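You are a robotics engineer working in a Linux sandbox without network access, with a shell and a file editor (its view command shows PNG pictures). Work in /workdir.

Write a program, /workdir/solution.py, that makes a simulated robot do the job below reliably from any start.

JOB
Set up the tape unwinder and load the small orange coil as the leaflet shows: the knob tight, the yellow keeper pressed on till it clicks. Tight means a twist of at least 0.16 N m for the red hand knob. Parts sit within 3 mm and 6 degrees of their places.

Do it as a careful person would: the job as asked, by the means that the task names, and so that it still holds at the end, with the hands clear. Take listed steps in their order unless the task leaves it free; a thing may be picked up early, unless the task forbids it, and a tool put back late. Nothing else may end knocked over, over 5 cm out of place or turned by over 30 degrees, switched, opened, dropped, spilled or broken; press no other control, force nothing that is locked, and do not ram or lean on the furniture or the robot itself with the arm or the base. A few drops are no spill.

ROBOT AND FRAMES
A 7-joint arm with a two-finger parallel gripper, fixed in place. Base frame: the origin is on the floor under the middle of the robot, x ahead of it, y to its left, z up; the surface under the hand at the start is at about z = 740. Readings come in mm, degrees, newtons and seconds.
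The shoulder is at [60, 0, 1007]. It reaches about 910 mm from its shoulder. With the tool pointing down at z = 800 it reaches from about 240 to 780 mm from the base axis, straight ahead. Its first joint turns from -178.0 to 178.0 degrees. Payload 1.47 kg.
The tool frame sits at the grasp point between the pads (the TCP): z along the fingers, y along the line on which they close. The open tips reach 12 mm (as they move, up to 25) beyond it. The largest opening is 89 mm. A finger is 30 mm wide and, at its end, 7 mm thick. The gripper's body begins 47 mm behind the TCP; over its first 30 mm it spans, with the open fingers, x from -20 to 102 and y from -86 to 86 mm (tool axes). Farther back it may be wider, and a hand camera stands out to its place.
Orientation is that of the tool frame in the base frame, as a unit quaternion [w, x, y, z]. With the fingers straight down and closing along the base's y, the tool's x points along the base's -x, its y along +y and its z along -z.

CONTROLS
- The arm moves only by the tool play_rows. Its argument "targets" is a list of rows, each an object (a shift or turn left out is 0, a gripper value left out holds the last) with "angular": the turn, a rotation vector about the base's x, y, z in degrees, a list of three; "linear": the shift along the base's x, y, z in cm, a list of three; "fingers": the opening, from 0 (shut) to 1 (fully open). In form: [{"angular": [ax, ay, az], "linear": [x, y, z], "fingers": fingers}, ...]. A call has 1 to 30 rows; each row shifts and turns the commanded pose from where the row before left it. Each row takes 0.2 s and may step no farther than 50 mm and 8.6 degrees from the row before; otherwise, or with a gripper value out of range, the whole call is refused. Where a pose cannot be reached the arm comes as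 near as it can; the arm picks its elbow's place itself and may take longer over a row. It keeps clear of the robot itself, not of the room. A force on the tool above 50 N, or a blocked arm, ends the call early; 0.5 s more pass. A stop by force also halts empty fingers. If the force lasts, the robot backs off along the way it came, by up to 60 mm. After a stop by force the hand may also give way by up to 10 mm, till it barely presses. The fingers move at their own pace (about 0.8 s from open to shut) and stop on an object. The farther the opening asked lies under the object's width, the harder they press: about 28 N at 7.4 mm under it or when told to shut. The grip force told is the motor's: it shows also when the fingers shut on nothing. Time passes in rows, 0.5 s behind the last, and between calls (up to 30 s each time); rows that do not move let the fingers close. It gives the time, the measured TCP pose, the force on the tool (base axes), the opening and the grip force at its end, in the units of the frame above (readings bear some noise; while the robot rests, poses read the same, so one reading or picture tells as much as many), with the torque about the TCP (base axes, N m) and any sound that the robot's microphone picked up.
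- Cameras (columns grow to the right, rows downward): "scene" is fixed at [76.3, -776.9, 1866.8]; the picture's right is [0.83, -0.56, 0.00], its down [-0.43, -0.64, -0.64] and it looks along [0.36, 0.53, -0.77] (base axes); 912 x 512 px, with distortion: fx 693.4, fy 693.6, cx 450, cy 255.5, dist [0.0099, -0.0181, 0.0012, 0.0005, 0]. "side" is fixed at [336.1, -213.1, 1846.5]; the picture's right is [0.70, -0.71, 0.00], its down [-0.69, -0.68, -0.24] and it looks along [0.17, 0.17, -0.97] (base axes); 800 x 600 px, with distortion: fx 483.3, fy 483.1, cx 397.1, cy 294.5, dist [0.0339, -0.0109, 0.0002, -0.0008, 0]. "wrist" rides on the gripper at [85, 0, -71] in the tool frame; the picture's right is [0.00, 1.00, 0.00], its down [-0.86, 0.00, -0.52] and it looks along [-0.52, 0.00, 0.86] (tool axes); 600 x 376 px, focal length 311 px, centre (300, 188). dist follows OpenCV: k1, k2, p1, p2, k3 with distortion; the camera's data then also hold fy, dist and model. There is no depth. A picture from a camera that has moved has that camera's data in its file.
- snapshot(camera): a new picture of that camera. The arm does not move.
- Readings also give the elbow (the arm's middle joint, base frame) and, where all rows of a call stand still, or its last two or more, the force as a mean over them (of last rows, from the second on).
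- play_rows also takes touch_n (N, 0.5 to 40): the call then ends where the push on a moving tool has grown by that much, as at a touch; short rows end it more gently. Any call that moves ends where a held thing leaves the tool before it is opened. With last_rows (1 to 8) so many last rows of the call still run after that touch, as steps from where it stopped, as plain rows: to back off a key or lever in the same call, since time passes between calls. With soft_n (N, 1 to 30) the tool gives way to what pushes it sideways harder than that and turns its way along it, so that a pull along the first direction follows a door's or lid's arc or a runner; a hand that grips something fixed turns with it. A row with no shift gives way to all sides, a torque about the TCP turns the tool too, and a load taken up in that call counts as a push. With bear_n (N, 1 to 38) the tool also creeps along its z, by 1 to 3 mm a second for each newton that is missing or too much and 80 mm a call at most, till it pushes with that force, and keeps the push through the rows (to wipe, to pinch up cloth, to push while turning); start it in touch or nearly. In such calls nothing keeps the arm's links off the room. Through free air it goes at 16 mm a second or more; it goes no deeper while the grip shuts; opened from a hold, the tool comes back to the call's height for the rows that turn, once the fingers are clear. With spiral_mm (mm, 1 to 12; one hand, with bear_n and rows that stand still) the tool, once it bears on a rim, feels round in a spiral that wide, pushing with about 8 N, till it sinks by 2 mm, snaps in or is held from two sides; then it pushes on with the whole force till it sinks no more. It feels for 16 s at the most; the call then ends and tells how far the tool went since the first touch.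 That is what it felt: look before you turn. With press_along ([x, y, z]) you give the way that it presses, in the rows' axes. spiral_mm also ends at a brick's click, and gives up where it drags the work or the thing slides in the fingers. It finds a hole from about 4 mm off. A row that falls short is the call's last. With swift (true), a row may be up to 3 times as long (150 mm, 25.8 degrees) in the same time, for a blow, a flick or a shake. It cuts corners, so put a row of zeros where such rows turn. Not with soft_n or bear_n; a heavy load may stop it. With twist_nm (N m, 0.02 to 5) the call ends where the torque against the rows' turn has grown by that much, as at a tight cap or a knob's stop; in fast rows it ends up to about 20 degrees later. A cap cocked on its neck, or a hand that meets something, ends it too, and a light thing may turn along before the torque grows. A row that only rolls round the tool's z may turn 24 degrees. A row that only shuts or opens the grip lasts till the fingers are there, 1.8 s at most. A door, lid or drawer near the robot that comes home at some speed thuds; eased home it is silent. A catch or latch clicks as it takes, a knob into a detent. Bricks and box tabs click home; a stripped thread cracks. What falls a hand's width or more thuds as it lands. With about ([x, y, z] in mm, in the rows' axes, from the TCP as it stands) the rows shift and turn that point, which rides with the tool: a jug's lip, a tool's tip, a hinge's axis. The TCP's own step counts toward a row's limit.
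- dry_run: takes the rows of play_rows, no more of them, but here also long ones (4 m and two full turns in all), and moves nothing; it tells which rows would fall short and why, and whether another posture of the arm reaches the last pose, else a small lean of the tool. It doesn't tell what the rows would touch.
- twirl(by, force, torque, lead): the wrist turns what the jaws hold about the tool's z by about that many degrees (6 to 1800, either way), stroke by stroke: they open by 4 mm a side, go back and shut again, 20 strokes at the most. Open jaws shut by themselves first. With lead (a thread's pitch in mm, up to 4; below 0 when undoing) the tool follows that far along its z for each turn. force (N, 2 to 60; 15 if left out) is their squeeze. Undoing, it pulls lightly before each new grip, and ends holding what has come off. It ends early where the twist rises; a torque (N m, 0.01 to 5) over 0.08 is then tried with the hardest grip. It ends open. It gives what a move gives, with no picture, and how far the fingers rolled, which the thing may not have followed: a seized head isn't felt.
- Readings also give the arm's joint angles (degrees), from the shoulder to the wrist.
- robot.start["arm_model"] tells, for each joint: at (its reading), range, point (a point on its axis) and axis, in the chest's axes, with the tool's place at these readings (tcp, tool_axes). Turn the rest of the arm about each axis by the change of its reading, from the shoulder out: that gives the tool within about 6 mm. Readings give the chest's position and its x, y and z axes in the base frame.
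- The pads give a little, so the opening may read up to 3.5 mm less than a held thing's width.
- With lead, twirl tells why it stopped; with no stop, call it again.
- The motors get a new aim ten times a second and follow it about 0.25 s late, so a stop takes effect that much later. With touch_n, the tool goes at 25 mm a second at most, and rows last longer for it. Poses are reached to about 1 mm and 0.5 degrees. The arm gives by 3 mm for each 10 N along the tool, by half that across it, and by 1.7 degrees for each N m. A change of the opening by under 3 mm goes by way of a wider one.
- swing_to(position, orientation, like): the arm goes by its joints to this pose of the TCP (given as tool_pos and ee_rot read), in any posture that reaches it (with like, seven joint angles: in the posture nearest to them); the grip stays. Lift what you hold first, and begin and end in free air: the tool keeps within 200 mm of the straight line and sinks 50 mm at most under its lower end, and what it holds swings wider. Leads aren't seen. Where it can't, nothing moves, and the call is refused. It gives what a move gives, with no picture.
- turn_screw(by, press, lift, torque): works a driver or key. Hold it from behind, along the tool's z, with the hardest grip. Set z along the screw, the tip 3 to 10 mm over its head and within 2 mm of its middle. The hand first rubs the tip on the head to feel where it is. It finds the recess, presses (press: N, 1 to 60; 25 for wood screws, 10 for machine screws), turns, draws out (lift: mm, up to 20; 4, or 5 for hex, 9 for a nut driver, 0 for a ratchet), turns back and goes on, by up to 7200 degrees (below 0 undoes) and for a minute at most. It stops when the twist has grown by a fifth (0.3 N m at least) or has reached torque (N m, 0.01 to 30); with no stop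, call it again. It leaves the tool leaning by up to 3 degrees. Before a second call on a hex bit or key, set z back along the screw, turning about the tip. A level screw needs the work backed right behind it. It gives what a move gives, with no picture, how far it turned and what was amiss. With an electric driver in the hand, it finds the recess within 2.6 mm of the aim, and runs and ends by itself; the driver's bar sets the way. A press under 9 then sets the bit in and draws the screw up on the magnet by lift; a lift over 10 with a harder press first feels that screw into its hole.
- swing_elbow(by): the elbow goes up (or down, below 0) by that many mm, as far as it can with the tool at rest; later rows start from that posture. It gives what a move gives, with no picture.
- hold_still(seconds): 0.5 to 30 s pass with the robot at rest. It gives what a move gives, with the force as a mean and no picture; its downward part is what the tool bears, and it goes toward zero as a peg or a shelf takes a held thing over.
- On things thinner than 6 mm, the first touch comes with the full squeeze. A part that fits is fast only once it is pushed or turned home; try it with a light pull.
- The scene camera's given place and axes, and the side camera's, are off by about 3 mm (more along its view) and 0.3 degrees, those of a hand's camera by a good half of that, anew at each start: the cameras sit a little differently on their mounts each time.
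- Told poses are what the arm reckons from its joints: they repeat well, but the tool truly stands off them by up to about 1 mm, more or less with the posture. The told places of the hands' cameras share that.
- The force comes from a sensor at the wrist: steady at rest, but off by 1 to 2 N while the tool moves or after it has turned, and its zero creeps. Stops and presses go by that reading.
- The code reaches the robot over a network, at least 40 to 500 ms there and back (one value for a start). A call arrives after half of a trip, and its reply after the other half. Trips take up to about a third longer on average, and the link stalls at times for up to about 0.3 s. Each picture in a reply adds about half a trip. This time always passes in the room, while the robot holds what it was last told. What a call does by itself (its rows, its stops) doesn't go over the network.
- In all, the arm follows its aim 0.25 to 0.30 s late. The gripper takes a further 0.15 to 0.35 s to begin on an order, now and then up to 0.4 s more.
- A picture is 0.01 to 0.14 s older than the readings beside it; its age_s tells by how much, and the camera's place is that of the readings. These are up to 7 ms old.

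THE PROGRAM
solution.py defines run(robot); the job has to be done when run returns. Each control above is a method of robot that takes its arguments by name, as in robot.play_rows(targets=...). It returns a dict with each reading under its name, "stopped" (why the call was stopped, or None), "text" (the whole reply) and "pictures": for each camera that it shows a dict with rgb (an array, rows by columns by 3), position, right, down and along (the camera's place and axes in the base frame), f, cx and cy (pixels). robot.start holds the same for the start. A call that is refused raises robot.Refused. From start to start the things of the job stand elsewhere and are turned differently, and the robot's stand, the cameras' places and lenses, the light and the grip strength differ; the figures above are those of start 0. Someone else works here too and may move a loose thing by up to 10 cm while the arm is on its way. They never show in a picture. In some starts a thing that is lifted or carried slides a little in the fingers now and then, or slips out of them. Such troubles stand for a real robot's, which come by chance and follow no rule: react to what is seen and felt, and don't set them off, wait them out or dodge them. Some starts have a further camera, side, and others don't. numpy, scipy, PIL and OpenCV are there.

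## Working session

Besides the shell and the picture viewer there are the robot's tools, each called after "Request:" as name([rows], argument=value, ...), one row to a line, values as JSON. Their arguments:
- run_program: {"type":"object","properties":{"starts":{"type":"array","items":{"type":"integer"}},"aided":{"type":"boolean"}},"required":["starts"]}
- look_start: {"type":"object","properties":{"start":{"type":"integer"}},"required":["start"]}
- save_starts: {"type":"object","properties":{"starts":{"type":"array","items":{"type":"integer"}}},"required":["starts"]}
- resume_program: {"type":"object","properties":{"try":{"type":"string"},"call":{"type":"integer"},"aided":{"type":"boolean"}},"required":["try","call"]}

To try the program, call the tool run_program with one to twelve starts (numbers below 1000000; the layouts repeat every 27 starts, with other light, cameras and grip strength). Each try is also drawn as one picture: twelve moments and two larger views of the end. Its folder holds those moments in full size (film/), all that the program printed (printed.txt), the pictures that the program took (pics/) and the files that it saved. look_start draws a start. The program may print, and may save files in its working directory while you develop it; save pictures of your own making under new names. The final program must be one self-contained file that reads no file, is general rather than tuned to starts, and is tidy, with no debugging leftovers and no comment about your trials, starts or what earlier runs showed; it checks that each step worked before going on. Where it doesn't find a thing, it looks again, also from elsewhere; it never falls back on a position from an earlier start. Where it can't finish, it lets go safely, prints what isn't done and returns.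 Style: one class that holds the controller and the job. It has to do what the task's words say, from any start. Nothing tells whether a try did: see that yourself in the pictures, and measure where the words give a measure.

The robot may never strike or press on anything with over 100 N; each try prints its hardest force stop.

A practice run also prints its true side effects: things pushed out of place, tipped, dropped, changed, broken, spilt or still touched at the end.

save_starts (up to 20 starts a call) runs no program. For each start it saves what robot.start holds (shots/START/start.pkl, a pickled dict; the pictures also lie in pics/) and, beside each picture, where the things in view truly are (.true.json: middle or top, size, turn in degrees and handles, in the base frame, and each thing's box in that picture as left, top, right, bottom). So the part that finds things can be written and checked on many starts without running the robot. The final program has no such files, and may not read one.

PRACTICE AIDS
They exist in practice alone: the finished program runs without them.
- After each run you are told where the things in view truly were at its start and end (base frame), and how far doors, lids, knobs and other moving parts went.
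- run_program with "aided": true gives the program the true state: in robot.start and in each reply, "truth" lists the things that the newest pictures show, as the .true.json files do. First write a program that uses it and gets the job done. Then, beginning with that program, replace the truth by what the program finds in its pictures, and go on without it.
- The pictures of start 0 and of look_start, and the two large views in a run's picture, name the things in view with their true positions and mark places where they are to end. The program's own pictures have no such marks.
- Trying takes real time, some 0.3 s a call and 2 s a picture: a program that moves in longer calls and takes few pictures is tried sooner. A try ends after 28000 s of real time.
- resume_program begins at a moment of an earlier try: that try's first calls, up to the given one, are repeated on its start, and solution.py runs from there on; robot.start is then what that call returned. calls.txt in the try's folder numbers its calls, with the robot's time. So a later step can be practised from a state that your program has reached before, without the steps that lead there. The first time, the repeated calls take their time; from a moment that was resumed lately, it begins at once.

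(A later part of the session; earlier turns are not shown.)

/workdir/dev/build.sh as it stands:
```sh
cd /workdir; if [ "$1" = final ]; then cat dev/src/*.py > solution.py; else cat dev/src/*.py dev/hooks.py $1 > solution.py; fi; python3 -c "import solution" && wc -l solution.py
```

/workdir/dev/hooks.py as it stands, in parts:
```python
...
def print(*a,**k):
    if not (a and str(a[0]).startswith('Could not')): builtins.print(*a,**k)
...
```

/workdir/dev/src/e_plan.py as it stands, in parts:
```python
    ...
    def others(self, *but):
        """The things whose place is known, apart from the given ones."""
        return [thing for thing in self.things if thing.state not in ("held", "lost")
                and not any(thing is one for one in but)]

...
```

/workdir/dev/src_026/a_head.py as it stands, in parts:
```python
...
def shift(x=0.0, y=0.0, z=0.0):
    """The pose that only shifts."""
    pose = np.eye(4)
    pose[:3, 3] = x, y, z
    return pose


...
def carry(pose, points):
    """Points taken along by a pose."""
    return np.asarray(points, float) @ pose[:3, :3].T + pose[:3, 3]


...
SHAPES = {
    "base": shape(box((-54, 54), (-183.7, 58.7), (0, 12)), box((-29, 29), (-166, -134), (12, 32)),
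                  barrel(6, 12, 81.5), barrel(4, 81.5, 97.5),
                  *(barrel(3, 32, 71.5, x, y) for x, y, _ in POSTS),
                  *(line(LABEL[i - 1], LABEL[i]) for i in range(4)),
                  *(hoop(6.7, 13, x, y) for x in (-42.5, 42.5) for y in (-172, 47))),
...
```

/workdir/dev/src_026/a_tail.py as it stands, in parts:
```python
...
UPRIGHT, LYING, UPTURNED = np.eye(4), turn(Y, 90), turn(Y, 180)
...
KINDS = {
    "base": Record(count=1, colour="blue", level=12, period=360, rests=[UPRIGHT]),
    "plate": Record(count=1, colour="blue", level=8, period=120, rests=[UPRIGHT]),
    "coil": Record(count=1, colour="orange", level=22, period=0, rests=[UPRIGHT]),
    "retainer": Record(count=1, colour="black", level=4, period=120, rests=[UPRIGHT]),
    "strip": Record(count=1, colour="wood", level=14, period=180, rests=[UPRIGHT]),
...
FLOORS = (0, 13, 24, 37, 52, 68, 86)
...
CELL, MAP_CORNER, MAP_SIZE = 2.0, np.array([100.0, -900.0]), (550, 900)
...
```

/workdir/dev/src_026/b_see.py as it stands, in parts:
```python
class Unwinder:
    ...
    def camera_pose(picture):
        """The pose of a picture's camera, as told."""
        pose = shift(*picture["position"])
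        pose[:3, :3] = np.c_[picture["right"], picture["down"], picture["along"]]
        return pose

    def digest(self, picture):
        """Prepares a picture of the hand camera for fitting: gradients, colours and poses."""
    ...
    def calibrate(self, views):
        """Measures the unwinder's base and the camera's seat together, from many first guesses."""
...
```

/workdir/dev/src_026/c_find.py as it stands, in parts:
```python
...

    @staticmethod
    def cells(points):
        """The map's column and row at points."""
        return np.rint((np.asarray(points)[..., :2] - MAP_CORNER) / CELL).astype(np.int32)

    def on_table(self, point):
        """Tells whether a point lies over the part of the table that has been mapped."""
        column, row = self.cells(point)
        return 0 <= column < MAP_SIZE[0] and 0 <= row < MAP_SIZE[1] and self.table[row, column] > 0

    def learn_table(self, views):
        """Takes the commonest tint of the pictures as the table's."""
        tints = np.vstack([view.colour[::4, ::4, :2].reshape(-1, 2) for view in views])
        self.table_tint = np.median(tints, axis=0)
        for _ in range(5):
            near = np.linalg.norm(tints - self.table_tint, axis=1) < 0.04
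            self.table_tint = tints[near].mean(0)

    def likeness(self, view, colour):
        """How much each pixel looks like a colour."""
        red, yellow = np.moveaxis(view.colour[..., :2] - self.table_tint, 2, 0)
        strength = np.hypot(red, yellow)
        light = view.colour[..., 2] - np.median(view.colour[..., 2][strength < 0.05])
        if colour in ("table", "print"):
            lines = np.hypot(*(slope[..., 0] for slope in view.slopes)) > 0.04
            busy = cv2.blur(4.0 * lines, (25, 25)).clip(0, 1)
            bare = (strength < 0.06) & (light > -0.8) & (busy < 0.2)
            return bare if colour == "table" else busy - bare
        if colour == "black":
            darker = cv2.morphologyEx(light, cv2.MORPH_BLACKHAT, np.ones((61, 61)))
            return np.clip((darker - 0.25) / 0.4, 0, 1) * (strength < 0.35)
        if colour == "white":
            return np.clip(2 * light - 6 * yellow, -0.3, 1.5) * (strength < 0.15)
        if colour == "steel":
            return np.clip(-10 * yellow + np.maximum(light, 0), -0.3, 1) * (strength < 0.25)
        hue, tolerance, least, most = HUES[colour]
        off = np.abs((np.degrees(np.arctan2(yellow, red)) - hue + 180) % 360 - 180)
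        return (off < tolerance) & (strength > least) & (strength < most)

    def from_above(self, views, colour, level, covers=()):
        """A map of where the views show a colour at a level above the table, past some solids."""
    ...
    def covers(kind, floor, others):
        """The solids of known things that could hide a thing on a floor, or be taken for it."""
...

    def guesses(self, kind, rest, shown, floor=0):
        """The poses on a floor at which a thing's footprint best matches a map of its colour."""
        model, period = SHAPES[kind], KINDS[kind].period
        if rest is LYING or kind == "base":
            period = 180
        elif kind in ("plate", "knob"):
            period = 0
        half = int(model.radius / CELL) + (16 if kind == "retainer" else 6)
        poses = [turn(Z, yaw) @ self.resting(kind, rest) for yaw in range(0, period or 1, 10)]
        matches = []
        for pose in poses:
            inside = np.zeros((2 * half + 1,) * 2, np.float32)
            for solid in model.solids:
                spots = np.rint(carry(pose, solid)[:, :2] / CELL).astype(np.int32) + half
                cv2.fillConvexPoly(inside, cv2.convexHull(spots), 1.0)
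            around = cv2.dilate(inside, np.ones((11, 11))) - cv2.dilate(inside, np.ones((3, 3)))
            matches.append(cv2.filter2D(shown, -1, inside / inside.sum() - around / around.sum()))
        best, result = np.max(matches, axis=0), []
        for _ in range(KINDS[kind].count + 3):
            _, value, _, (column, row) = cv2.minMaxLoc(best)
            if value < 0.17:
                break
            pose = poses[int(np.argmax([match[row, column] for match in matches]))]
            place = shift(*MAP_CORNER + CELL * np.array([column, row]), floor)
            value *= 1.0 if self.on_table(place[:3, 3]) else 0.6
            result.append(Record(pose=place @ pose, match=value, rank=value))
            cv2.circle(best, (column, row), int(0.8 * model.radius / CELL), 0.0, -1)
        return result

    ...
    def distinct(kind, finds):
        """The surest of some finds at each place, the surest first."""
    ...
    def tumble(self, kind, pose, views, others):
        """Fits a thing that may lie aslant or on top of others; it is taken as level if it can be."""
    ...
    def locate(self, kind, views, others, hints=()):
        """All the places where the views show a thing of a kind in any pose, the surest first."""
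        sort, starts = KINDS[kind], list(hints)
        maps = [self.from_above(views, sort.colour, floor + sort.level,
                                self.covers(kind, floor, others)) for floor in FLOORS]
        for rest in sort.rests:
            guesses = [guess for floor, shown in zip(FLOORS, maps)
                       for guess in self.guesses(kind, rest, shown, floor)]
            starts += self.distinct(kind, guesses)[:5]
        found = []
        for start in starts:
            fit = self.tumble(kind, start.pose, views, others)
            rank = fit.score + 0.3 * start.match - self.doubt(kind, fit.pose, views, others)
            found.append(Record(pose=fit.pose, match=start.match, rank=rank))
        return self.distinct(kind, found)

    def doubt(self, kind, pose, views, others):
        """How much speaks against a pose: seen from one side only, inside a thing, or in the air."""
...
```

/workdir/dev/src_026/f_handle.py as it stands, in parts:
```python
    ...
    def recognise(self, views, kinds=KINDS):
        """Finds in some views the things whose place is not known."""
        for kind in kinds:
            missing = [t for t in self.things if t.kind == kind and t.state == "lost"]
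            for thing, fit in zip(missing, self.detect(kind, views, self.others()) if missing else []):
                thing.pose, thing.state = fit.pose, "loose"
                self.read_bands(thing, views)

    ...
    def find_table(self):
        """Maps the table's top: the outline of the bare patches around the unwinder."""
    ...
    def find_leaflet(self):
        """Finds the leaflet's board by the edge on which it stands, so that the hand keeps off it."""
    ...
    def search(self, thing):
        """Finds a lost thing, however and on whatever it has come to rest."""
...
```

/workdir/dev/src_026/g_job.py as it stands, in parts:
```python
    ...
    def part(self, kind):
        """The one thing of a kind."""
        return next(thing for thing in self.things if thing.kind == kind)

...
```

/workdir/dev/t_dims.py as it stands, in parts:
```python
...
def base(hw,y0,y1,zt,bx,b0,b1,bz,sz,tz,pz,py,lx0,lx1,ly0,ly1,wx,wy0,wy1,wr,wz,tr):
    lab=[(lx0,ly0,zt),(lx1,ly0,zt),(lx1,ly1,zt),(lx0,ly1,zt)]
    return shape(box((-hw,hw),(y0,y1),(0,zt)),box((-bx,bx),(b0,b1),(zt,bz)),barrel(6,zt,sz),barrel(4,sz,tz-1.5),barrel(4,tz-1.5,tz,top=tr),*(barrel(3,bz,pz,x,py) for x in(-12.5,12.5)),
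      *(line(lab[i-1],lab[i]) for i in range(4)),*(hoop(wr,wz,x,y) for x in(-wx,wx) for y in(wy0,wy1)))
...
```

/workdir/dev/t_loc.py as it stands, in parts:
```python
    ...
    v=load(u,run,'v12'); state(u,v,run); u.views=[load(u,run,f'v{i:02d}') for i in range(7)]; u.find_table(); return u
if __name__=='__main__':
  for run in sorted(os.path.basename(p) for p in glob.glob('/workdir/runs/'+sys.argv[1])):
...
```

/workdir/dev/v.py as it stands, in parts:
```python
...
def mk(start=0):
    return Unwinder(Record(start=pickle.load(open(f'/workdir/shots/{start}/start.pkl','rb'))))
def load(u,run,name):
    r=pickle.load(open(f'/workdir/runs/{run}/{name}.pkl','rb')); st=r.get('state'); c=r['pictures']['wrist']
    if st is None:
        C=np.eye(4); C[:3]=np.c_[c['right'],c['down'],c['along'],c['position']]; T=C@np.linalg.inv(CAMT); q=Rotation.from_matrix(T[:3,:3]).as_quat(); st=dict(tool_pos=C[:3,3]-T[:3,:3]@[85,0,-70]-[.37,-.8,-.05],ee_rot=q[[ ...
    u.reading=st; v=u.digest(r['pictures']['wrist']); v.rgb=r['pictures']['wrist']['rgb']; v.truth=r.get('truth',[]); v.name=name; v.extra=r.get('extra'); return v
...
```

View /workdir/runs/026_start103/film.png

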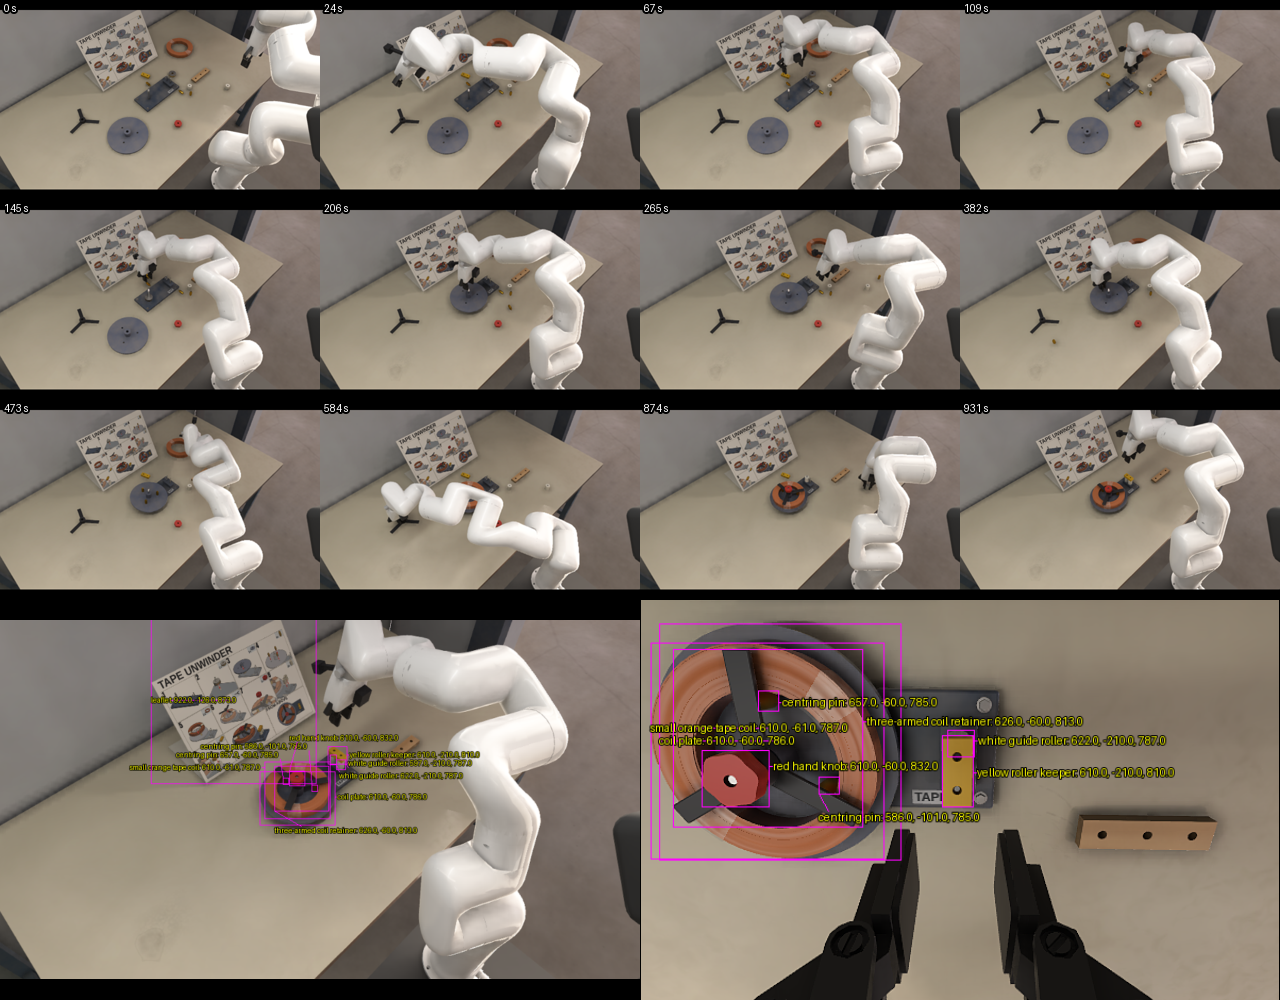

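Request:
run_program(starts=[108,109,110,111,112,113,114,115])

```text
start 108: the program ran to its end; ended at 652 s after 317 calls; force stops 0; side effects: none; picture: runs/027_start108/film.png
truly, at the start (base frame, mm): thrust bearing middle [711.0, 22.0, 748.0], turned 94.0 degrees; coil plate middle [459.0, 257.0, 758.0], turned 163.0 degrees; centring pin middle [562.0, -176.0, 757.0], turned -145.0 degrees; centring pin middle [425.0, -166.0, 757.0], turned 95.0 degrees; centring pin middle [634.0, -393.0, 757.0], turned -138.0 degrees; small orange tape coil middle [684.0, -241.0, 751.0], turned -85.0 degrees; three-armed coil retainer middle [707.0, 378.0, 749.0], turned -59.0 degrees; white guide roller middle [427.0, -246.0, 755.0], turned -2.0 degrees; white guide roller middle [533.0, -427.0, 755.0], turned 131.0 degrees; red hand knob middle [664.0, 143.0, 749.0], turned 165.0 degrees; yellow roller keeper middle [412.0, -65.0, 747.0], turned -152.0 degrees
truly, at the end (base frame, mm): thrust bearing middle [560.0, 40.0, 760.0], turned 99.0 degrees; coil plate middle [560.0, 40.0, 786.0], turned 150.0 degrees; centring pin middle [606.0, 40.0, 785.0], turned -130.0 degrees; centring pin middle [536.0, 81.0, 785.0], turned 110.0 degrees; centring pin middle [536.0, -1.0, 785.0], turned -93.0 degrees; small orange tape coil middle [560.0, 40.0, 787.0], turned -91.0 degrees; three-armed coil retainer middle [577.0, 40.0, 813.0], turned -90.0 degrees; white guide roller middle [572.0, -110.0, 787.0], turned 26.0 degrees; white guide roller middle [547.0, -110.0, 787.0], turned 161.0 degrees; red hand knob middle [560.0, 40.0, 832.0], turned 158.0 degrees; yellow roller keeper middle [560.0, -110.0, 810.0], turned -90.0 degrees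; leaflet middle [909.0, -18.0, 873.0], turned -94.0 degrees
Could not place the bearing: the bearing slipped out of the fingers.
The job is done.

start 109: the program ran to its end; ended at 1220 s after 640 calls; force stops 0; side effects: none; picture: runs/027_start109/film.png
truly, at the start (base frame, mm): thrust bearing middle [703.0, -112.0, 748.0], turned -9.0 degrees; coil plate middle [635.0, 277.0, 758.0], turned 8.0 degrees; centring pin middle [646.0, -456.0, 757.0], turned -151.0 degrees; centring pin middle [326.0, -382.0, 757.0], turned -86.0 degrees; centring pin middle [471.0, -208.0, 757.0], turned 34.0 degrees; small orange tape coil middle [700.0, -270.0, 751.0], turned 169.0 degrees; three-armed coil retainer middle [511.0, 537.0, 749.0], turned -124.0 degrees; white guide roller middle [353.0, -118.0, 755.0], turned -56.0 degrees; white guide roller middle [453.0, -151.0, 755.0], turned -165.0 degrees; red hand knob middle [379.0, -6.0, 749.0], turned -106.0 degrees; yellow roller keeper middle [765.0, -74.0, 747.0], turned 160.0 degrees
truly, at the end (base frame, mm): thrust bearing middle [606.0, 13.0, 760.0], turned 14.0 degrees; coil plate middle [635.0, 277.0, 758.0], turned 8.0 degrees; centring pin middle [646.0, -456.0, 757.0], turned -151.0 degrees; centring pin middle [326.0, -382.0, 757.0], turned -86.0 degrees; centring pin middle [471.0, -208.0, 757.0], turned 34.0 degrees; small orange tape coil middle [700.0, -270.0, 751.0], turned 169.0 degrees; three-armed coil retainer middle [511.0, 537.0, 749.0], turned -124.0 degrees; white guide roller middle [353.0, -118.0, 755.0], turned -56.0 degrees; white guide roller middle [453.0, -151.0, 755.0], turned -165.0 degrees; red hand knob middle [379.0, -6.0, 749.0], turned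 -106.0 degrees; yellow roller keeper middle [765.0, -74.0, 747.0], turned 160.0 degrees; leaflet middle [923.0, 1.0, 873.0], turned -90.0 degrees
Could not place the bearing: the bearing slipped out of the fingers.
Could not find the bearing again: the bearing is not to be found.
Could not find the bearing again: the bearing is not to be found.
Could not find the bearing again: the bearing is not to be found.
Could not find the bearing again: the bearing is not to be found.
Could not find the bearing again: the bearing is not to be found.
Could not find the bearing again: the bearing is not to be found.
Could not find the bearing again: the bearing is not to be found.
Could not find the bearing again: the bearing is not to be found.
Not done: find the bearing again, place the bearing, place the plate, place the pin, place the pin, place the pin, line up the plate, place the coil, line up the coil, place the retainer, line up the retainer, place the knob, tighten the knob, place the roller, place the roller, place the keeper.

start 110: the program ran to its end; ended at 848 s after 443 calls; force stops 0; side effects: none; picture: runs/027_start110/film.png
truly, at the start (base frame, mm): thrust bearing middle [771.0, -317.0, 748.0], turned -115.0 degrees; coil plate middle [674.0, -19.0, 758.0], turned -32.0 degrees; centring pin middle [625.0, -242.0, 757.0], turned 67.0 degrees; centring pin middle [645.0, -295.0, 747.0], turned -93.0 degrees; centring pin middle [448.0, -410.0, 757.0], turned -163.0 degrees; small orange tape coil middle [677.0, -572.0, 751.0], turned 116.0 degrees; three-armed coil retainer middle [662.0, 305.0, 749.0], turned -158.0 degrees; white guide roller middle [557.0, -396.0, 755.0], turned -53.0 degrees; white guide roller middle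 [439.0, -321.0, 755.0], turned 123.0 degrees; red hand knob middle [446.0, -189.0, 749.0], turned -76.0 degrees; yellow roller keeper middle [689.0, -191.0, 747.0], turned -92.0 degrees
truly, at the end (base frame, mm): thrust bearing middle [560.0, -160.0, 760.0], turned -90.0 degrees; coil plate middle [560.0, -160.0, 786.0], turned -90.0 degrees; centring pin middle [536.0, -201.0, 785.0], turned 81.0 degrees; centring pin middle [536.0, -119.0, 785.0], turned -94.0 degrees; centring pin middle [606.0, -160.0, 785.0], turned -133.0 degrees; small orange tape coil middle [560.0, -160.0, 787.0], turned 85.0 degrees; three-armed coil retainer middle [551.0, -174.0, 813.0], turned 149.0 degrees; white guide roller middle [547.0, -310.0, 787.0], turned -22.0 degrees; white guide roller middle [573.0, -310.0, 787.0], turned 152.0 degrees; red hand knob middle [560.0, -160.0, 832.0], turned -89.0 degrees; yellow roller keeper middle [560.0, -310.0, 810.0], turned -90.0 degrees; leaflet middle [929.0, -200.0, 873.0], turned -90.0 degrees
The job is done.

start 111: the program ran to its end; ended at 604 s after 282 calls; force stops 0; side effects: none; picture: runs/027_start111/film.png
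truly, at the start (base frame, mm): thrust bearing middle [680.0, -330.0, 748.0], turned -77.0 degrees; coil plate middle [409.0, 19.0, 758.0], turned -143.0 degrees; centring pin middle [523.0, -354.0, 757.0], turned -37.0 degrees; centring pin middle [571.0, -620.0, 757.0], turned 78.0 degrees; centring pin middle [423.0, -264.0, 757.0], turned 108.0 degrees; small orange tape coil middle [727.0, -481.0, 751.0], turned 75.0 degrees; three-armed coil retainer middle [571.0, 335.0, 749.0], turned 178.0 degrees; white guide roller middle [587.0, -367.0, 755.0], turned 157.0 degrees; white guide roller middle [448.0, -153.0, 755.0], turned -110.0 degrees; red hand knob middle [698.0, 74.0, 749.0], turned -119.0 degrees; yellow roller keeper middle [414.0, -458.0, 747.0], turned 62.0 degrees
truly, at the end (base frame, mm): thrust bearing middle [560.0, -110.0, 760.0], turned -59.0 degrees; coil plate middle [560.0, -110.0, 786.0], turned 150.0 degrees; centring pin middle [537.0, -70.0, 785.0], turned -22.0 degrees; centring pin middle [537.0, -151.0, 785.0], turned 109.0 degrees; centring pin middle [607.0, -110.0, 785.0], turned 123.0 degrees; small orange tape coil middle [561.0, -110.0, 787.0], turned 90.0 degrees; three-armed coil retainer middle [552.0, -125.0, 813.0], turned 151.0 degrees; white guide roller middle [573.0, -260.0, 787.0], turned 173.0 degrees; white guide roller middle [548.0, -260.0, 787.0], turned -125.0 degrees; red hand knob middle [560.0, -110.0, 832.0], turned 154.0 degrees; yellow roller keeper middle [560.0, -260.0, 810.0], turned 90.0 degrees; leaflet middle [868.0, -93.0, 873.0], turned -83.0 degrees
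The job is done.

start 112: the program ran to its end; ended at 653 s after 328 calls; force stops 0; side effects: none; picture: runs/027_start112/film.png
truly, at the start (base frame, mm): thrust bearing middle [532.0, -458.0, 748.0], turned -24.0 degrees; coil plate middle [472.0, 256.0, 758.0], turned -92.0 degrees; centring pin middle [348.0, -3.0, 757.0], turned -167.0 degrees; centring pin middle [424.0, 59.0, 757.0], turned 160.0 degrees; centring pin middle [397.0, -404.0, 757.0], turned -54.0 degrees; small orange tape coil middle [645.0, -312.0, 751.0], turned -101.0 degrees; three-armed coil retainer middle [827.0, 383.0, 749.0], turned -156.0 degrees; white guide roller middle [465.0, 45.0, 755.0], turned 30.0 degrees; white guide roller middle [683.0, -466.0, 755.0], turned -45.0 degrees; red hand knob middle [684.0, 280.0, 749.0], turned -135.0 degrees; yellow roller keeper middle [322.0, -178.0, 747.0], turned 147.0 degrees
truly, at the end (base frame, mm): thrust bearing middle [560.0, 40.0, 760.0], turned 18.0 degrees; coil plate middle [560.0, 40.0, 786.0], turned -90.0 degrees; centring pin middle [606.0, 40.0, 785.0], turned -168.0 degrees; centring pin middle [536.0, 81.0, 785.0], turned 130.0 degrees; centring pin middle [536.0, -1.0, 785.0], turned 6.0 degrees; small orange tape coil middle [561.0, 39.0, 787.0], turned -91.0 degrees; three-armed coil retainer middle [552.0, 26.0, 813.0], turned 151.0 degrees; white guide roller middle [547.0, -110.0, 787.0], turned 51.0 degrees; white guide roller middle [573.0, -110.0, 787.0], turned -22.0 degrees; red hand knob middle [560.0, 40.0, 832.0], turned -141.0 degrees; yellow roller keeper middle [560.0, -110.0, 810.0], turned -90.0 degrees; leaflet middle [910.0, 45.0, 873.0], turned -86.0 degrees
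The job is done.

start 113: the program ran to its end; ended at 664 s after 308 calls; force stops 0; side effects: none; picture: runs/027_start113/film.png
truly, at the start (base frame, mm): thrust bearing middle [388.0, -510.0, 748.0], turned -4.0 degrees; coil plate middle [665.0, 118.0, 758.0], turned 171.0 degrees; centring pin middle [573.0, -399.0, 757.0], turned 33.0 degrees; centring pin middle [736.0, -285.0, 757.0], turned -57.0 degrees; centring pin middle [558.0, -442.0, 757.0], turned 113.0 degrees; small orange tape coil middle [766.0, -454.0, 751.0], turned -62.0 degrees; three-armed coil retainer middle [666.0, 340.0, 749.0], turned -83.0 degrees; white guide roller middle [464.0, -249.0, 755.0], turned -85.0 degrees; white guide roller middle [589.0, -545.0, 755.0], turned 162.0 degrees; red hand knob middle [372.0, 99.0, 749.0], turned 42.0 degrees; yellow roller keeper middle [358.0, -110.0, 747.0], turned 166.0 degrees
truly, at the end (base frame, mm): thrust bearing middle [560.0, -60.0, 760.0], turned 54.0 degrees; coil plate middle [560.0, -60.0, 786.0], turned 150.0 degrees; centring pin middle [537.0, -19.0, 785.0], turned 48.0 degrees; centring pin middle [537.0, -101.0, 785.0], turned -57.0 degrees; centring pin middle [607.0, -60.0, 785.0], turned 159.0 degrees; small orange tape coil middle [561.0, -60.0, 787.0], turned 89.0 degrees; three-armed coil retainer middle [576.0, -60.0, 813.0], turned -90.0 degrees; white guide roller middle [572.0, -210.0, 787.0], turned -70.0 degrees; white guide roller middle [547.0, -210.0, 787.0], turned -155.0 degrees; red hand knob middle [560.0, -60.0, 832.0], turned 40.0 degrees; yellow roller keeper middle [560.0, -210.0, 810.0], turned -90.0 degrees; leaflet middle [906.0, -47.0, 873.0], turned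 -90.0 degrees
The job is done.

start 114: the program ran to its end; ended at 975 s after 513 calls; force stops 0; side effects: none; picture: runs/027_start114/film.png
truly, at the start (base frame, mm): thrust bearing middle [408.0, -480.0, 748.0], turned -111.0 degrees; coil plate middle [708.0, 149.0, 758.0], turned 5.0 degrees; centring pin middle [423.0, -239.0, 757.0], turned -129.0 degrees; centring pin middle [690.0, -175.0, 757.0], turned 175.0 degrees; centring pin middle [498.0, -286.0, 757.0], turned -171.0 degrees; small orange tape coil middle [687.0, -345.0, 751.0], turned 68.0 degrees; three-armed coil retainer middle [813.0, 366.0, 749.0], turned 105.0 degrees; white guide roller middle [640.0, -128.0, 755.0], turned -60.0 degrees; white guide roller middle [412.0, -293.0, 755.0], turned 143.0 degrees; red hand knob middle [398.0, -188.0, 749.0], turned -4.0 degrees; yellow roller keeper middle [712.0, -569.0, 747.0], turned 99.0 degrees
truly, at the end (base frame, mm): thrust bearing middle [560.0, -60.0, 760.0], turned -47.0 degrees; coil plate middle [560.0, -60.0, 786.0], turned 29.0 degrees; centring pin middle [537.0, -19.0, 785.0], turned -114.0 degrees; centring pin middle [536.0, -100.0, 785.0], turned -140.0 degrees; centring pin middle [607.0, -60.0, 785.0], turned -142.0 degrees; small orange tape coil middle [561.0, -59.0, 787.0], turned 88.0 degrees; three-armed coil retainer middle [552.0, -45.0, 813.0], turned 30.0 degrees; white guide roller middle [572.0, -210.0, 787.0], turned 67.0 degrees; white guide roller middle [547.0, -210.0, 787.0], turned -171.0 degrees; red hand knob middle [560.0, -60.0, 832.0], turned 37.0 degrees; yellow roller keeper middle [560.0, -210.0, 810.0], turned 90.0 degrees; leaflet middle [924.0, -191.0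, 873.0], turned -90.0 degrees
Could not place the plate: the roller slipped out of the fingers.
Could not place the roller: the roller slipped out of the fingers.
Could not place the keeper: the keeper slipped out of the fingers.
Could not place the keeper: the keeper slipped out of the fingers.
The job is done.

start 115: the program ran to its end; ended at 693 s after 325 calls; force stops 0; side effects: none; picture: runs/027_start115/film.png
truly, at the start (base frame, mm): thrust bearing middle [378.0, -278.0, 748.0], turned -81.0 degrees; coil plate middle [476.0, 37.0, 758.0], turned -99.0 degrees; centring pin middle [299.0, -409.0, 757.0], turned -131.0 degrees; centring pin middle [424.0, -656.0, 757.0], turned -163.0 degrees; centring pin middle [488.0, -420.0, 757.0], turned -25.0 degrees; small orange tape coil middle [672.0, -543.0, 751.0], turned 151.0 degrees; three-armed coil retainer middle [626.0, 314.0, 749.0], turned 0.0 degrees; white guide roller middle [721.0, -284.0, 755.0], turned 154.0 degrees; white guide roller middle [374.0, -372.0, 755.0], turned 176.0 degrees; red hand knob middle [711.0, -144.0, 749.0], turned 167.0 degrees; yellow roller keeper middle [718.0, -205.0, 747.0], turned 120.0 degrees
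truly, at the end (base frame, mm): thrust bearing middle [560.0, -210.0, 760.0], turned -53.0 degrees; coil plate middle [560.0, -210.0, 786.0], turned -91.0 degrees; centring pin middle [537.0, -168.0, 785.0], turned -87.0 degrees; centring pin middle [535.0, -250.0, 785.0], turned -119.0 degrees; centring pin middle [607.0, -211.0, 785.0], turned 3.0 degrees; small orange tape coil middle [560.0, -210.0, 787.0], turned -91.0 degrees; three-armed coil retainer middle [577.0, -210.0, 813.0], turned -92.0 degrees; white guide roller middle [547.0, -360.0, 787.0], turned -176.0 degrees; white guide roller middle [573.0, -360.0, 787.0], turned -163.0 degrees; red hand knob middle [560.0, -210.0, 832.0], turned 162.0 degrees; yellow roller keeper middle [560.0, -360.0, 810.0], turned 90.0 degrees; leaflet middle [917.0, -249.0, 873.0], turned -90.0 degrees
The job is done.
```

```bash
cd /workdir; ls runs/027_start109/pics | head -34 | tr '\n' ' '; ls runs/027_start109/pics | wc -l; f=$(ls runs/027_start109/pics/*wrist*.json | sed -n 2p); cat $f | tr -d ' \n' | cut -c1-600; python3 - <<'E'
import glob
from PIL import Image
fs=sorted(glob.glob('/workdir/runs/027_start109/pics/*wrist.png')); print(len(fs))
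im=Image.new('RGB',(1200,752))
for i,k in enumerate((14,15,16,17)): im.paste(Image.open(fs[k]),(600*(i%2),376*(i//2))); print(fs[k])
im.save('/workdir/dev/z.png')
E
```

```text
000_scene.json 000_scene.png 000_side.json 000_side.png 000_wrist.json 000_wrist.png 005_wrist.json 005_wrist.png 009_wrist.json 009_wrist.png 014_wrist.json 014_wrist.png 018_wrist.json 018_wrist.png 022_wrist.json 022_wrist.png 026_wrist.json 026_wrist.png 030_wrist.json 030_wrist.png 034_wrist.json 034_wrist.png 038_wrist.json 038_wrist.png 042_wrist.json 042_wrist.png 047_wrist.json 047_wrist.png 051_wrist.json 051_wrist.png 058_wrist.json 058_wrist.png 067_wrist.json 067_wrist.png 400
{"position":[450.4,1.5,1189.8],"right":[-0.0062,-1.0,0.0004],"down":[-1.0,0.0062,0.0011],"along":[-0.0011,-0.0004,-1.0],"f":311.2,"cx":300.0,"cy":188.0,"age_s":0.05}
198
/workdir/runs/027_start109/pics/067_wrist.png
/workdir/runs/027_start109/pics/070_wrist.png
/workdir/runs/027_start109/pics/074_wrist.png
/workdir/runs/027_start109/pics/078_wrist.png
```

View /workdir/dev/z.png

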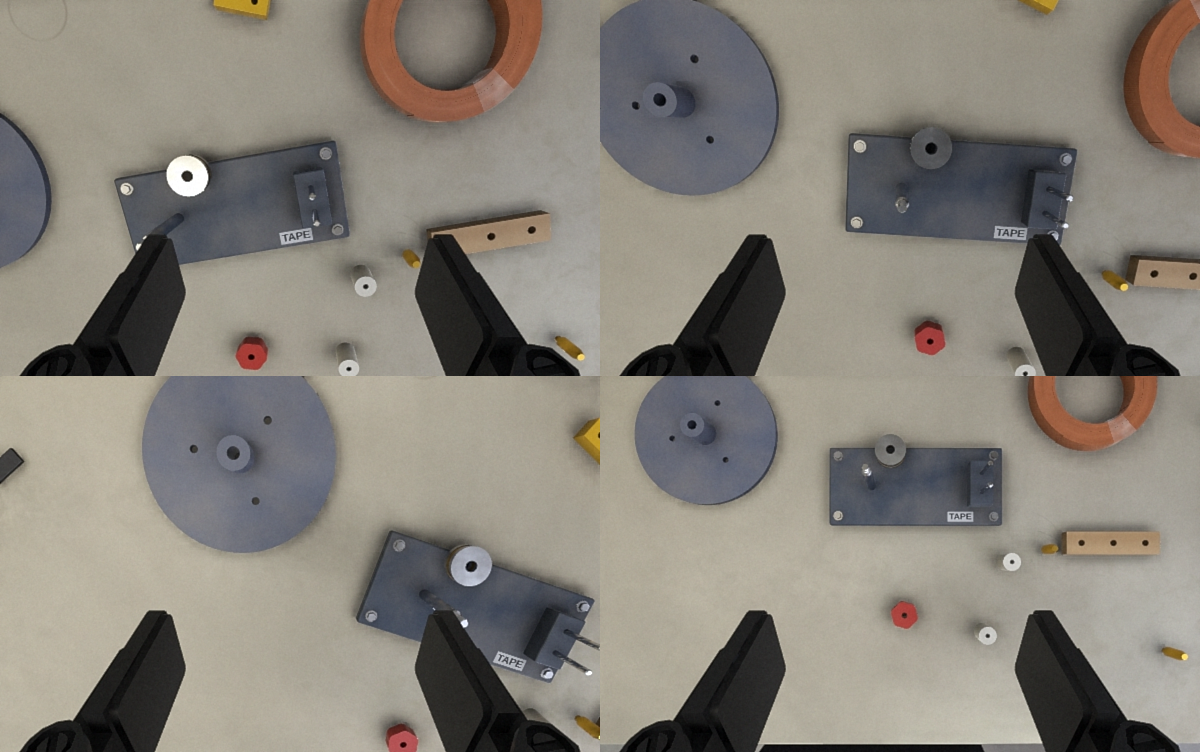

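```bash
cd /workdir/dev; cat > t_pics.py <<'E'
"""offline replay from the pics/ of an unaided run"""
from t_loc import *
def pic(f):
    c=json.load(open(f[:-4]+'.json')); c['rgb']=np.array(Image.open(f).convert('RGB')); return c
def replay(run):
    fs=sorted(glob.glob(f'/workdir/runs/{run}/pics/*wrist.png'))[1:]
    u=mk(); 
    def view(k,width=88.8):
        c=pic(fs[k]); T=u.camera_pose(c)@np.linalg.inv(u.bracket); q=Rotation.from_matrix(T[:3,:3]).as_quat()
        u.reading=dict(tool_pos=T[:3,3],ee_rot=q[[3,0,1,2]],width=width); v=u.digest(c); v.rgb=c['rgb']; return v
    u.views=[view(k) for k in range(7)]; u.learn_table(u.views); u.recognise(u.views,['base']); u.find_table(); u.find_leaflet()
    u.calibrate([view(k) for k in range(7,11)]); u.base.state='fixed'; u.recognise(u.views)
    return u,view
if __name__=='__main__':
    u,view=replay('027_start109'); b=u.part('bearing'); b.state='lost'
    for ks in ((13,14,15),range(16,23),range(23,30)):
        vs=[view(k) for k in ks]; t0=time.time()
        m=u.from_above(vs,'steel',13+16,u.covers('bearing',13,u.others()))
        print('guesses',[(g.pose[:3,3].round().tolist(),round(g.match,2)) for g in u.guesses('bearing',UPRIGHT,m,13)])
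        print('  locate',[(f.pose[:3,3].round().tolist(),round(f.match,2),round(f.rank,2)) for f in u.locate('bearing',vs,u.others())[:3]],round(time.time()-t0),'s')
        f=u.tumble('bearing',shift(606,13,752),vs,u.others()); print('  true',f.pose[:3,3],f.score,u.doubt('bearing',f.pose,vs,u.others()))
E
python3 t_pics.py
```

```text
guesses [([602.0, -122.0, 753.0], 0.47), ([598.0, -74.0, 753.0], 0.46), ([530.0, -70.0, 753.0], 0.45), ([530.0, 70.0, 753.0], 0.26)]
  locate [([594.0, -120.0, 752.0], 0.47, np.float64(0.27)), ([594.0, -82.0, 752.0], 0.46, np.float64(0.22)), ([539.0, -75.0, 783.0], 0.46, np.float64(0.12))] 2 s
  true [604.69  14.01 752.  ] 0.6945777209063312 0.0
guesses [([176.0, 264.0, 753.0], 0.3), ([178.0, -264.0, 753.0], 0.28), ([182.0, 120.0, 753.0], 0.28), ([332.0, 798.0, 753.0], 0.26)]
  locate [([191.0, 266.0, 817.0], 0.33, np.float64(0.13)), ([191.0, 169.0, 822.0], 0.33, np.float64(0.07)), ([715.0, 263.0, 798.0], 0.42, np.float64(0.04))] 3 s
  true [604.47  13.28 752.  ] 0.6251408409729882 0.0
guesses [([190.0, 270.0, 753.0], 0.35), ([564.0, 336.0, 753.0], 0.32), ([346.0, 802.0, 753.0], 0.31), ([192.0, -272.0, 753.0], 0.28)]
  locate [([581.0, -94.0, 811.0], 0.55, np.float64(0.34)), ([634.0, -146.0, 836.0], 0.53, np.float64(0.2)), ([172.0, 266.0, 750.0], 0.36, np.float64(0.2))] 3 s
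  true [604.47  13.99 752.  ] 0.7202284063378682 0.0
```

```bash
cd /workdir/dev; (timeout 560 python3 t_loc.py '017_start*' > /tmp/loc_old 2>&1 &) ; sleep 3; python3 - <<'E'
def rep(p,*pairs):
    s=open(p).read()
    for a,b in pairs:
        assert s.count(a)==1,(p,a,s.count(a))
        s=s.replace(a,b)
    open(p,'w').write(s)
rep('src/c_find.py',
('''        """How much each pixel looks like a colour."""
''','''        """How much each pixel looks like a colour, or like an edge."""
        if colour == "edge":
            steepness = np.sqrt(sum(slope ** 2 for slope in view.slopes).sum(2))
            return np.clip((steepness - 2 * view.noise) / 0.04, 0, 1)
'''),
('''    def guesses(self, kind, rest, shown, floor=0):
        """The poses on a floor at which a thing's footprint best matches a map of its colour."""
        model, period = SHAPES[kind], KINDS[kind].period
''','''    @staticmethod
    def stencil(kind, pose, rim):
        """A filter that answers to a thing's footprint on a map, or only to the rim of that."""
        half = int(SHAPES[kind].radius / CELL) + (16 if kind == "retainer" else 6)
        inside = np.zeros((2 * half + 1,) * 2, np.float32)
        for solid in SHAPES[kind].solids:
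            spots = np.rint(carry(pose, solid)[:, :2] / CELL).astype(np.int32) + half
            cv2.fillConvexPoly(inside, cv2.convexHull(spots), 1.0)
        near, wide = (cv2.dilate(inside, np.ones((size, size))) for size in (3, 11))
        if rim:
            inside = near = near - cv2.erode(inside, np.ones((3, 3)))
        return inside / inside.sum() - (wide - near) / (wide - near).sum()

    def guesses(self, kind, rest, shown, floor=0, rim=False):
        """The poses on a floor at which a thing best matches a map of its colour, or one of edges."""
        model, period = SHAPES[kind], KINDS[kind].period
'''),
('''        half = int(model.radius / CELL) + (16 if kind == "retainer" else 6)
        poses =''','''        poses ='''),
('''        matches = []
        for pose in poses:
            inside = np.zeros((2 * half + 1,) * 2, np.float32)
            for solid in model.solids:
                spots = np.rint(carry(pose, solid)[:, :2] / CELL).astype(np.int32) + half
                cv2.fillConvexPoly(inside, cv2.convexHull(spots), 1.0)
            around = cv2.dilate(inside, np.ones((11, 11))) - cv2.dilate(inside, np.ones((3, 3)))
            matches.append(cv2.filter2D(shown, -1, inside / inside.sum() - around / around.sum()))
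''','''        matches = [cv2.filter2D(shown, -1, self.stencil(kind, pose, rim)) for pose in poses]
'''),
('''        maps = [self.from_above(views, sort.colour, floor + sort.level,
                                self.covers(kind, floor, others)) for floor in FLOORS]
        for rest in sort.rests:
            guesses = [guess for floor, shown in zip(FLOORS, maps)
                       for guess in self.guesses(kind, rest, shown, floor)]
            starts += self.distinct(kind, guesses)[:5]
''','''        for cue, most in ((sort.colour, 5), ("edge", 3)):
            maps = [self.from_above(views, cue, floor + sort.level, self.covers(kind, floor, others))
                    for floor in FLOORS]
            for rest in sort.rests:
                guesses = [guess for floor, shown in zip(FLOORS, maps)
                           for guess in self.guesses(kind, rest, shown, floor, cue == "edge")]
                starts += self.distinct(kind, guesses)[:most]
'''))
E
python3 t_pics.py | grep locate; sleep 200; wc -l /tmp/loc_old
```

```text
  locate [([605.0, 14.0, 752.0], 0.27, np.float64(0.77)), ([594.0, -120.0, 752.0], 0.47, np.float64(0.27)), ([727.0, -197.0, 770.0], 0.26, np.float64(0.24))] 4 s
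  locate [([605.0, 13.0, 752.0], 0.25, np.float64(0.7)), ([382.0, -2.0, 758.0], 0.39, np.float64(0.45)), ([773.0, -265.0, 762.0], 0.24, np.float64(0.23))] 6 s
  locate [([604.0, 14.0, 752.0], 0.26, np.float64(0.8)), ([385.0, -9.0, 758.0], 0.41, np.float64(0.41)), ([581.0, -94.0, 811.0], 0.55, np.float64(0.34))] 6 s
19 /tmp/loc_old
```

```bash
cd /workdir/dev; sleep 120; wc -l /tmp/loc_old; pgrep -f t_loc.py | wc -l; ls -d ../runs/017*; (python3 t_loc.py '017_start1*' > /tmp/loc_new1 2>&1 &); (python3 t_loc.py '017_start2*' > /tmp/loc_new2 2>&1 &); sleep 430; wc -l /tmp/loc_*
```

```text
31 /tmp/loc_old
2
../runs/017_start15
../runs/017_start17
../runs/017_start18
../runs/017_start19
../runs/017_start20
../runs/017_start23
  12 /tmp/loc_new1
  13 /tmp/loc_new2
  39 /tmp/loc_old
  64 total
```

```bash
cd /workdir; for i in $(seq 56); do pgrep -f "t_loc.py 017" >/dev/null || break; sleep 10; done; wc -l /tmp/loc_*; cat /tmp/loc_new1 /tmp/loc_new2 > /tmp/loc_new; python3 - <<'E'
import re
def rd(p):
    d={}
    for l in open(p):
        k,*r=l.strip().split(' | ')
        d[k]=[(x[:3],float(re.search(r't\d+ (-?\d\.\d\d)',x)[1]),float(m[1]) if (m:=re.search(r'2nd (-?\d\.\d\d)',x)) else 0,x.split()[-1]) if x!='none' else ('no',0,0,'') for x in r]
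    return d
o,n=rd('/tmp/loc_old'),rd('/tmp/loc_new')
for k in n:
    a=o.get(k); b=n[k]
    if any(x[0]!='OK ' or x[2]>0.44 or x[1]<0.62 for x in b) or (a and [x[0] for x in a]!=[x[0] for x in b]): print(k,'OLD',[x[:3] for x in a] if a else None,'NEW',b)
print(len(n))
E
```

```text
  28 /tmp/loc_new1
  14 /tmp/loc_new2
  39 /tmp/loc_old
  81 total
15 roller v53 z755 t180: OLD [('OK ', 1.02, 0.55), ('OK ', 1.06, 0.2)] NEW [('OK ', 1.02, 0.55, '15s'), ('OK ', 1.06, 0.34, '21s')]
15 keeper v69 z747 t180: OLD [('OK ', 1.04, 0.33), ('OK ', 1.03, 0.42)] NEW [('OK ', 1.04, 0.59, '22s'), ('OK ', 1.03, 0.48, '22s')]
17 pin v21 z747 t90: OLD [('OK ', 0.56, 0.15), ('OK ', 0.71, 0.34)] NEW [('OK ', 0.56, 0.15, '12s'), ('OK ', 0.71, 0.34, '15s')]
17 pin v29 z759 t90: OLD [('OK ', 0.53, 0.24), ('OK ', 0.57, 0.26)] NEW [('OK ', 0.53, 0.33, '12s'), ('OK ', 0.57, 0.4, '14s')]
17 pin v37 z747 t90: OLD [('BAD', 0.65, 0.27), ('OK ', 0.64, 0.36)] NEW [('BAD', 0.65, 0.27, '11s'), ('OK ', 0.64, 0.36, '15s')]
17 roller v61 z751 t90: OLD [('BAD', 0.18, 0.07), ('OK ', 0.81, 0.21)] NEW [('BAD', 0.18, 0.12, '12s'), ('OK ', 0.81, 0.39, '13s')]
17 keeper v70 z747 t0: OLD [('OK ', 0.5, 0.38), ('OK ', 0.53, 0.26)] NEW [('OK ', 0.5, 0.38, '18s'), ('OK ', 0.53, 0.45, '20s')]
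18 keeper v49 z747 t0: OLD [('OK ', 1.02, 0.47), ('OK ', 1.03, 0.24)] NEW [('OK ', 1.02, 0.47, '16s'), ('OK ', 1.03, 0.56, '17s')]
19 pin v28 z747 t90: OLD [('OK ', 0.77, 0.17), ('OK ', 0.77, 0.02)] NEW [('OK ', 0.77, 0.19, '11s'), ('OK ', 0.77, 0.54, '11s')]
19 pin v36 z747 t90: OLD [('BAD', 0.58, 0.44), ('OK ', 0.66, 0.46)] NEW [('BAD', 0.58, 0.44, '10s'), ('OK ', 0.66, 0.61, '11s')]
19 pin v44 z747 t90: OLD [('OK ', 0.71, 0.45), ('OK ', 0.75, 0.47)] NEW [('OK ', 0.71, 0.45, '10s'), ('OK ', 0.75, 0.47, '12s')]
19 retainer v52 z749 t0: OLD [('BAD', 0.94, 0.29), ('BAD', 0.89, 0.27)] NEW [('BAD', 0.94, 0.29, '6s'), ('BAD', 0.89, 0.27, '7s')]
19 roller v69 z755 t0: OLD [('OK ', 0.9, 0.13), ('OK ', 1.03, 0.21)] NEW [('OK ', 0.9, 0.45, '9s'), ('OK ', 1.03, 0.6, '10s')]
19 keeper v85 z751 t90: OLD [('OK ', 0.89, 0.52), ('OK ', 0.92, 0.35)] NEW [('OK ', 0.89, 0.55, '15s'), ('OK ', 0.92, 0.35, '17s')]
20 pin v29 z783 t90: OLD [('OK ', 0.63, 0.38), ('OK ', 0.67, 0.41)] NEW [('OK ', 0.63, 0.38, '17s'), ('OK ', 0.67, 0.45, '22s')]
20 retainer v45 z749 t0: OLD [('BAD', 1.0, 0.26), ('BAD', 0.98, 0.29)] NEW [('BAD', 1.0, 0.26, '13s'), ('BAD', 0.98, 0.29, '13s')]
20 roller v61 z755 t0: OLD [('OK ', 1.03, 0.03), ('OK ', 1.06, 0.41)] NEW [('OK ', 1.03, 0.23, '13s'), ('OK ', 1.06, 0.49, '16s')]
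20 keeper v77 z747 t180: OLD [('OK ', 1.07, 0.3), ('OK ', 1.15, 0)] NEW [('OK ', 1.07, 0.75, '19s'), ('OK ', 1.15, 0.42, '20s')]
23 retainer v41 z774 t23: OLD [('BAD', 0.39, 0.23), ('BAD', 0.83, 0.24)] NEW [('BAD', 0.69, 0.23, '8s'), ('BAD', 0.83, 0.24, '8s')]
23 roller v65 z767 t0: OLD None NEW [('OK ', 1.02, 0.44, '13s'), ('OK ', 1.06, 0.52, '14s')]
42
```

```bash
cd /workdir/dev; pkill -f t_loc.py; python3 - <<'E'
p='src/c_find.py'; s=open(p).read()
a="            result.append(Record(pose=place @ pose, match=value, rank=value))\n"
assert a in s
s=s.replace(a,"            result.append(Record(pose=place @ pose, match=0.0 if rim else value, rank=value))\n"); open(p,'w').write(s)
E
export OMP_NUM_THREADS=1 OPENBLAS_NUM_THREADS=1; (python3 t_loc.py '017_start19' pin roller > /tmp/n1; python3 t_pics.py | grep locate >> /tmp/n1) & (python3 t_loc.py '017_start20' keeper >/tmp/n2; python3 t_loc.py '017_start1[58]' keeper >> /tmp/n2;  python3 t_loc.py '017_start23' retainer >> /tmp/n2); wait; cat /tmp/n1 /tmp/n2 | cut -c1-170
```

```text
19 pin v28 z747 t90: | OK  [2, 3, 0] t90 0.77 2nd 0.17 10s | OK  [3, 2, -2] t91 0.77 2nd 0.44 10s
19 pin v36 z747 t90: | BAD [6, 0, 0] t90 0.58 2nd 0.44 10s | OK  [3, 2, 0] t90 0.66 2nd 0.48 11s
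19 pin v44 z747 t90: | OK  [2, 3, 0] t90 0.71 2nd 0.45 10s | OK  [3, 2, 0] t90 0.75 2nd 0.47 12s
19 roller v69 z755 t0: | OK  [1, 3, 0] t0 0.90 2nd 0.34 9s | OK  [2, 2, 0] t0 1.03 2nd 0.50 10s
19 roller v77 z791 t0: | OK  [1, 3, 0] t0 0.82 2nd 0.21 9s | OK  [2, 3, 0] t0 0.84 2nd 0.22 9s
  locate [([605.0, 14.0, 752.0], 0.0, np.float64(0.69)), ([594.0, -120.0, 752.0], 0.47, np.float64(0.27)), ([594.0, -82.0, 752.0], 0.46, np.float64(0.22))] 3 s
  locate [([605.0, 13.0, 752.0], 0.0, np.float64(0.63)), ([382.0, -2.0, 758.0], 0.0, np.float64(0.34)), ([773.0, -265.0, 762.0], 0.0, np.float64(0.16))] 4 s
  locate [([604.0, 14.0, 752.0], 0.0, np.float64(0.72)), ([581.0, -94.0, 811.0], 0.55, np.float64(0.34)), ([385.0, -9.0, 758.0], 0.0, np.float64(0.28))] 5 s
20 keeper v77 z747 t180: | OK  [0, 0, 0] t0 1.07 2nd 0.62 16s | OK  [0, 0, 0] t0 1.15 2nd 0.32 15s
15 keeper v69 z747 t180: | OK  [0, 2, 0] t0 1.04 2nd 0.41 15s | OK  [0, 2, 0] t0 1.03 2nd 0.42 16s
18 keeper v49 z747 t0: | OK  [-1, 1, 0] t0 1.02 2nd 0.47 15s | OK  [-1, 1, 0] t0 1.03 2nd 0.44 16s
23 retainer v41 z774 t23: | BAD [24, 12, -10] t23 0.63 2nd 0.23 7s | BAD [24, 12, -11] t23 0.83 2nd 0.24 5s
```

```bash
cd /workdir; rm -rf dev/src_028; cp -r dev/src dev/src_028; sh dev/build.sh dev/x_slip3.py; python3 -c "import solution"
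```

```text
1669 solution.py
```

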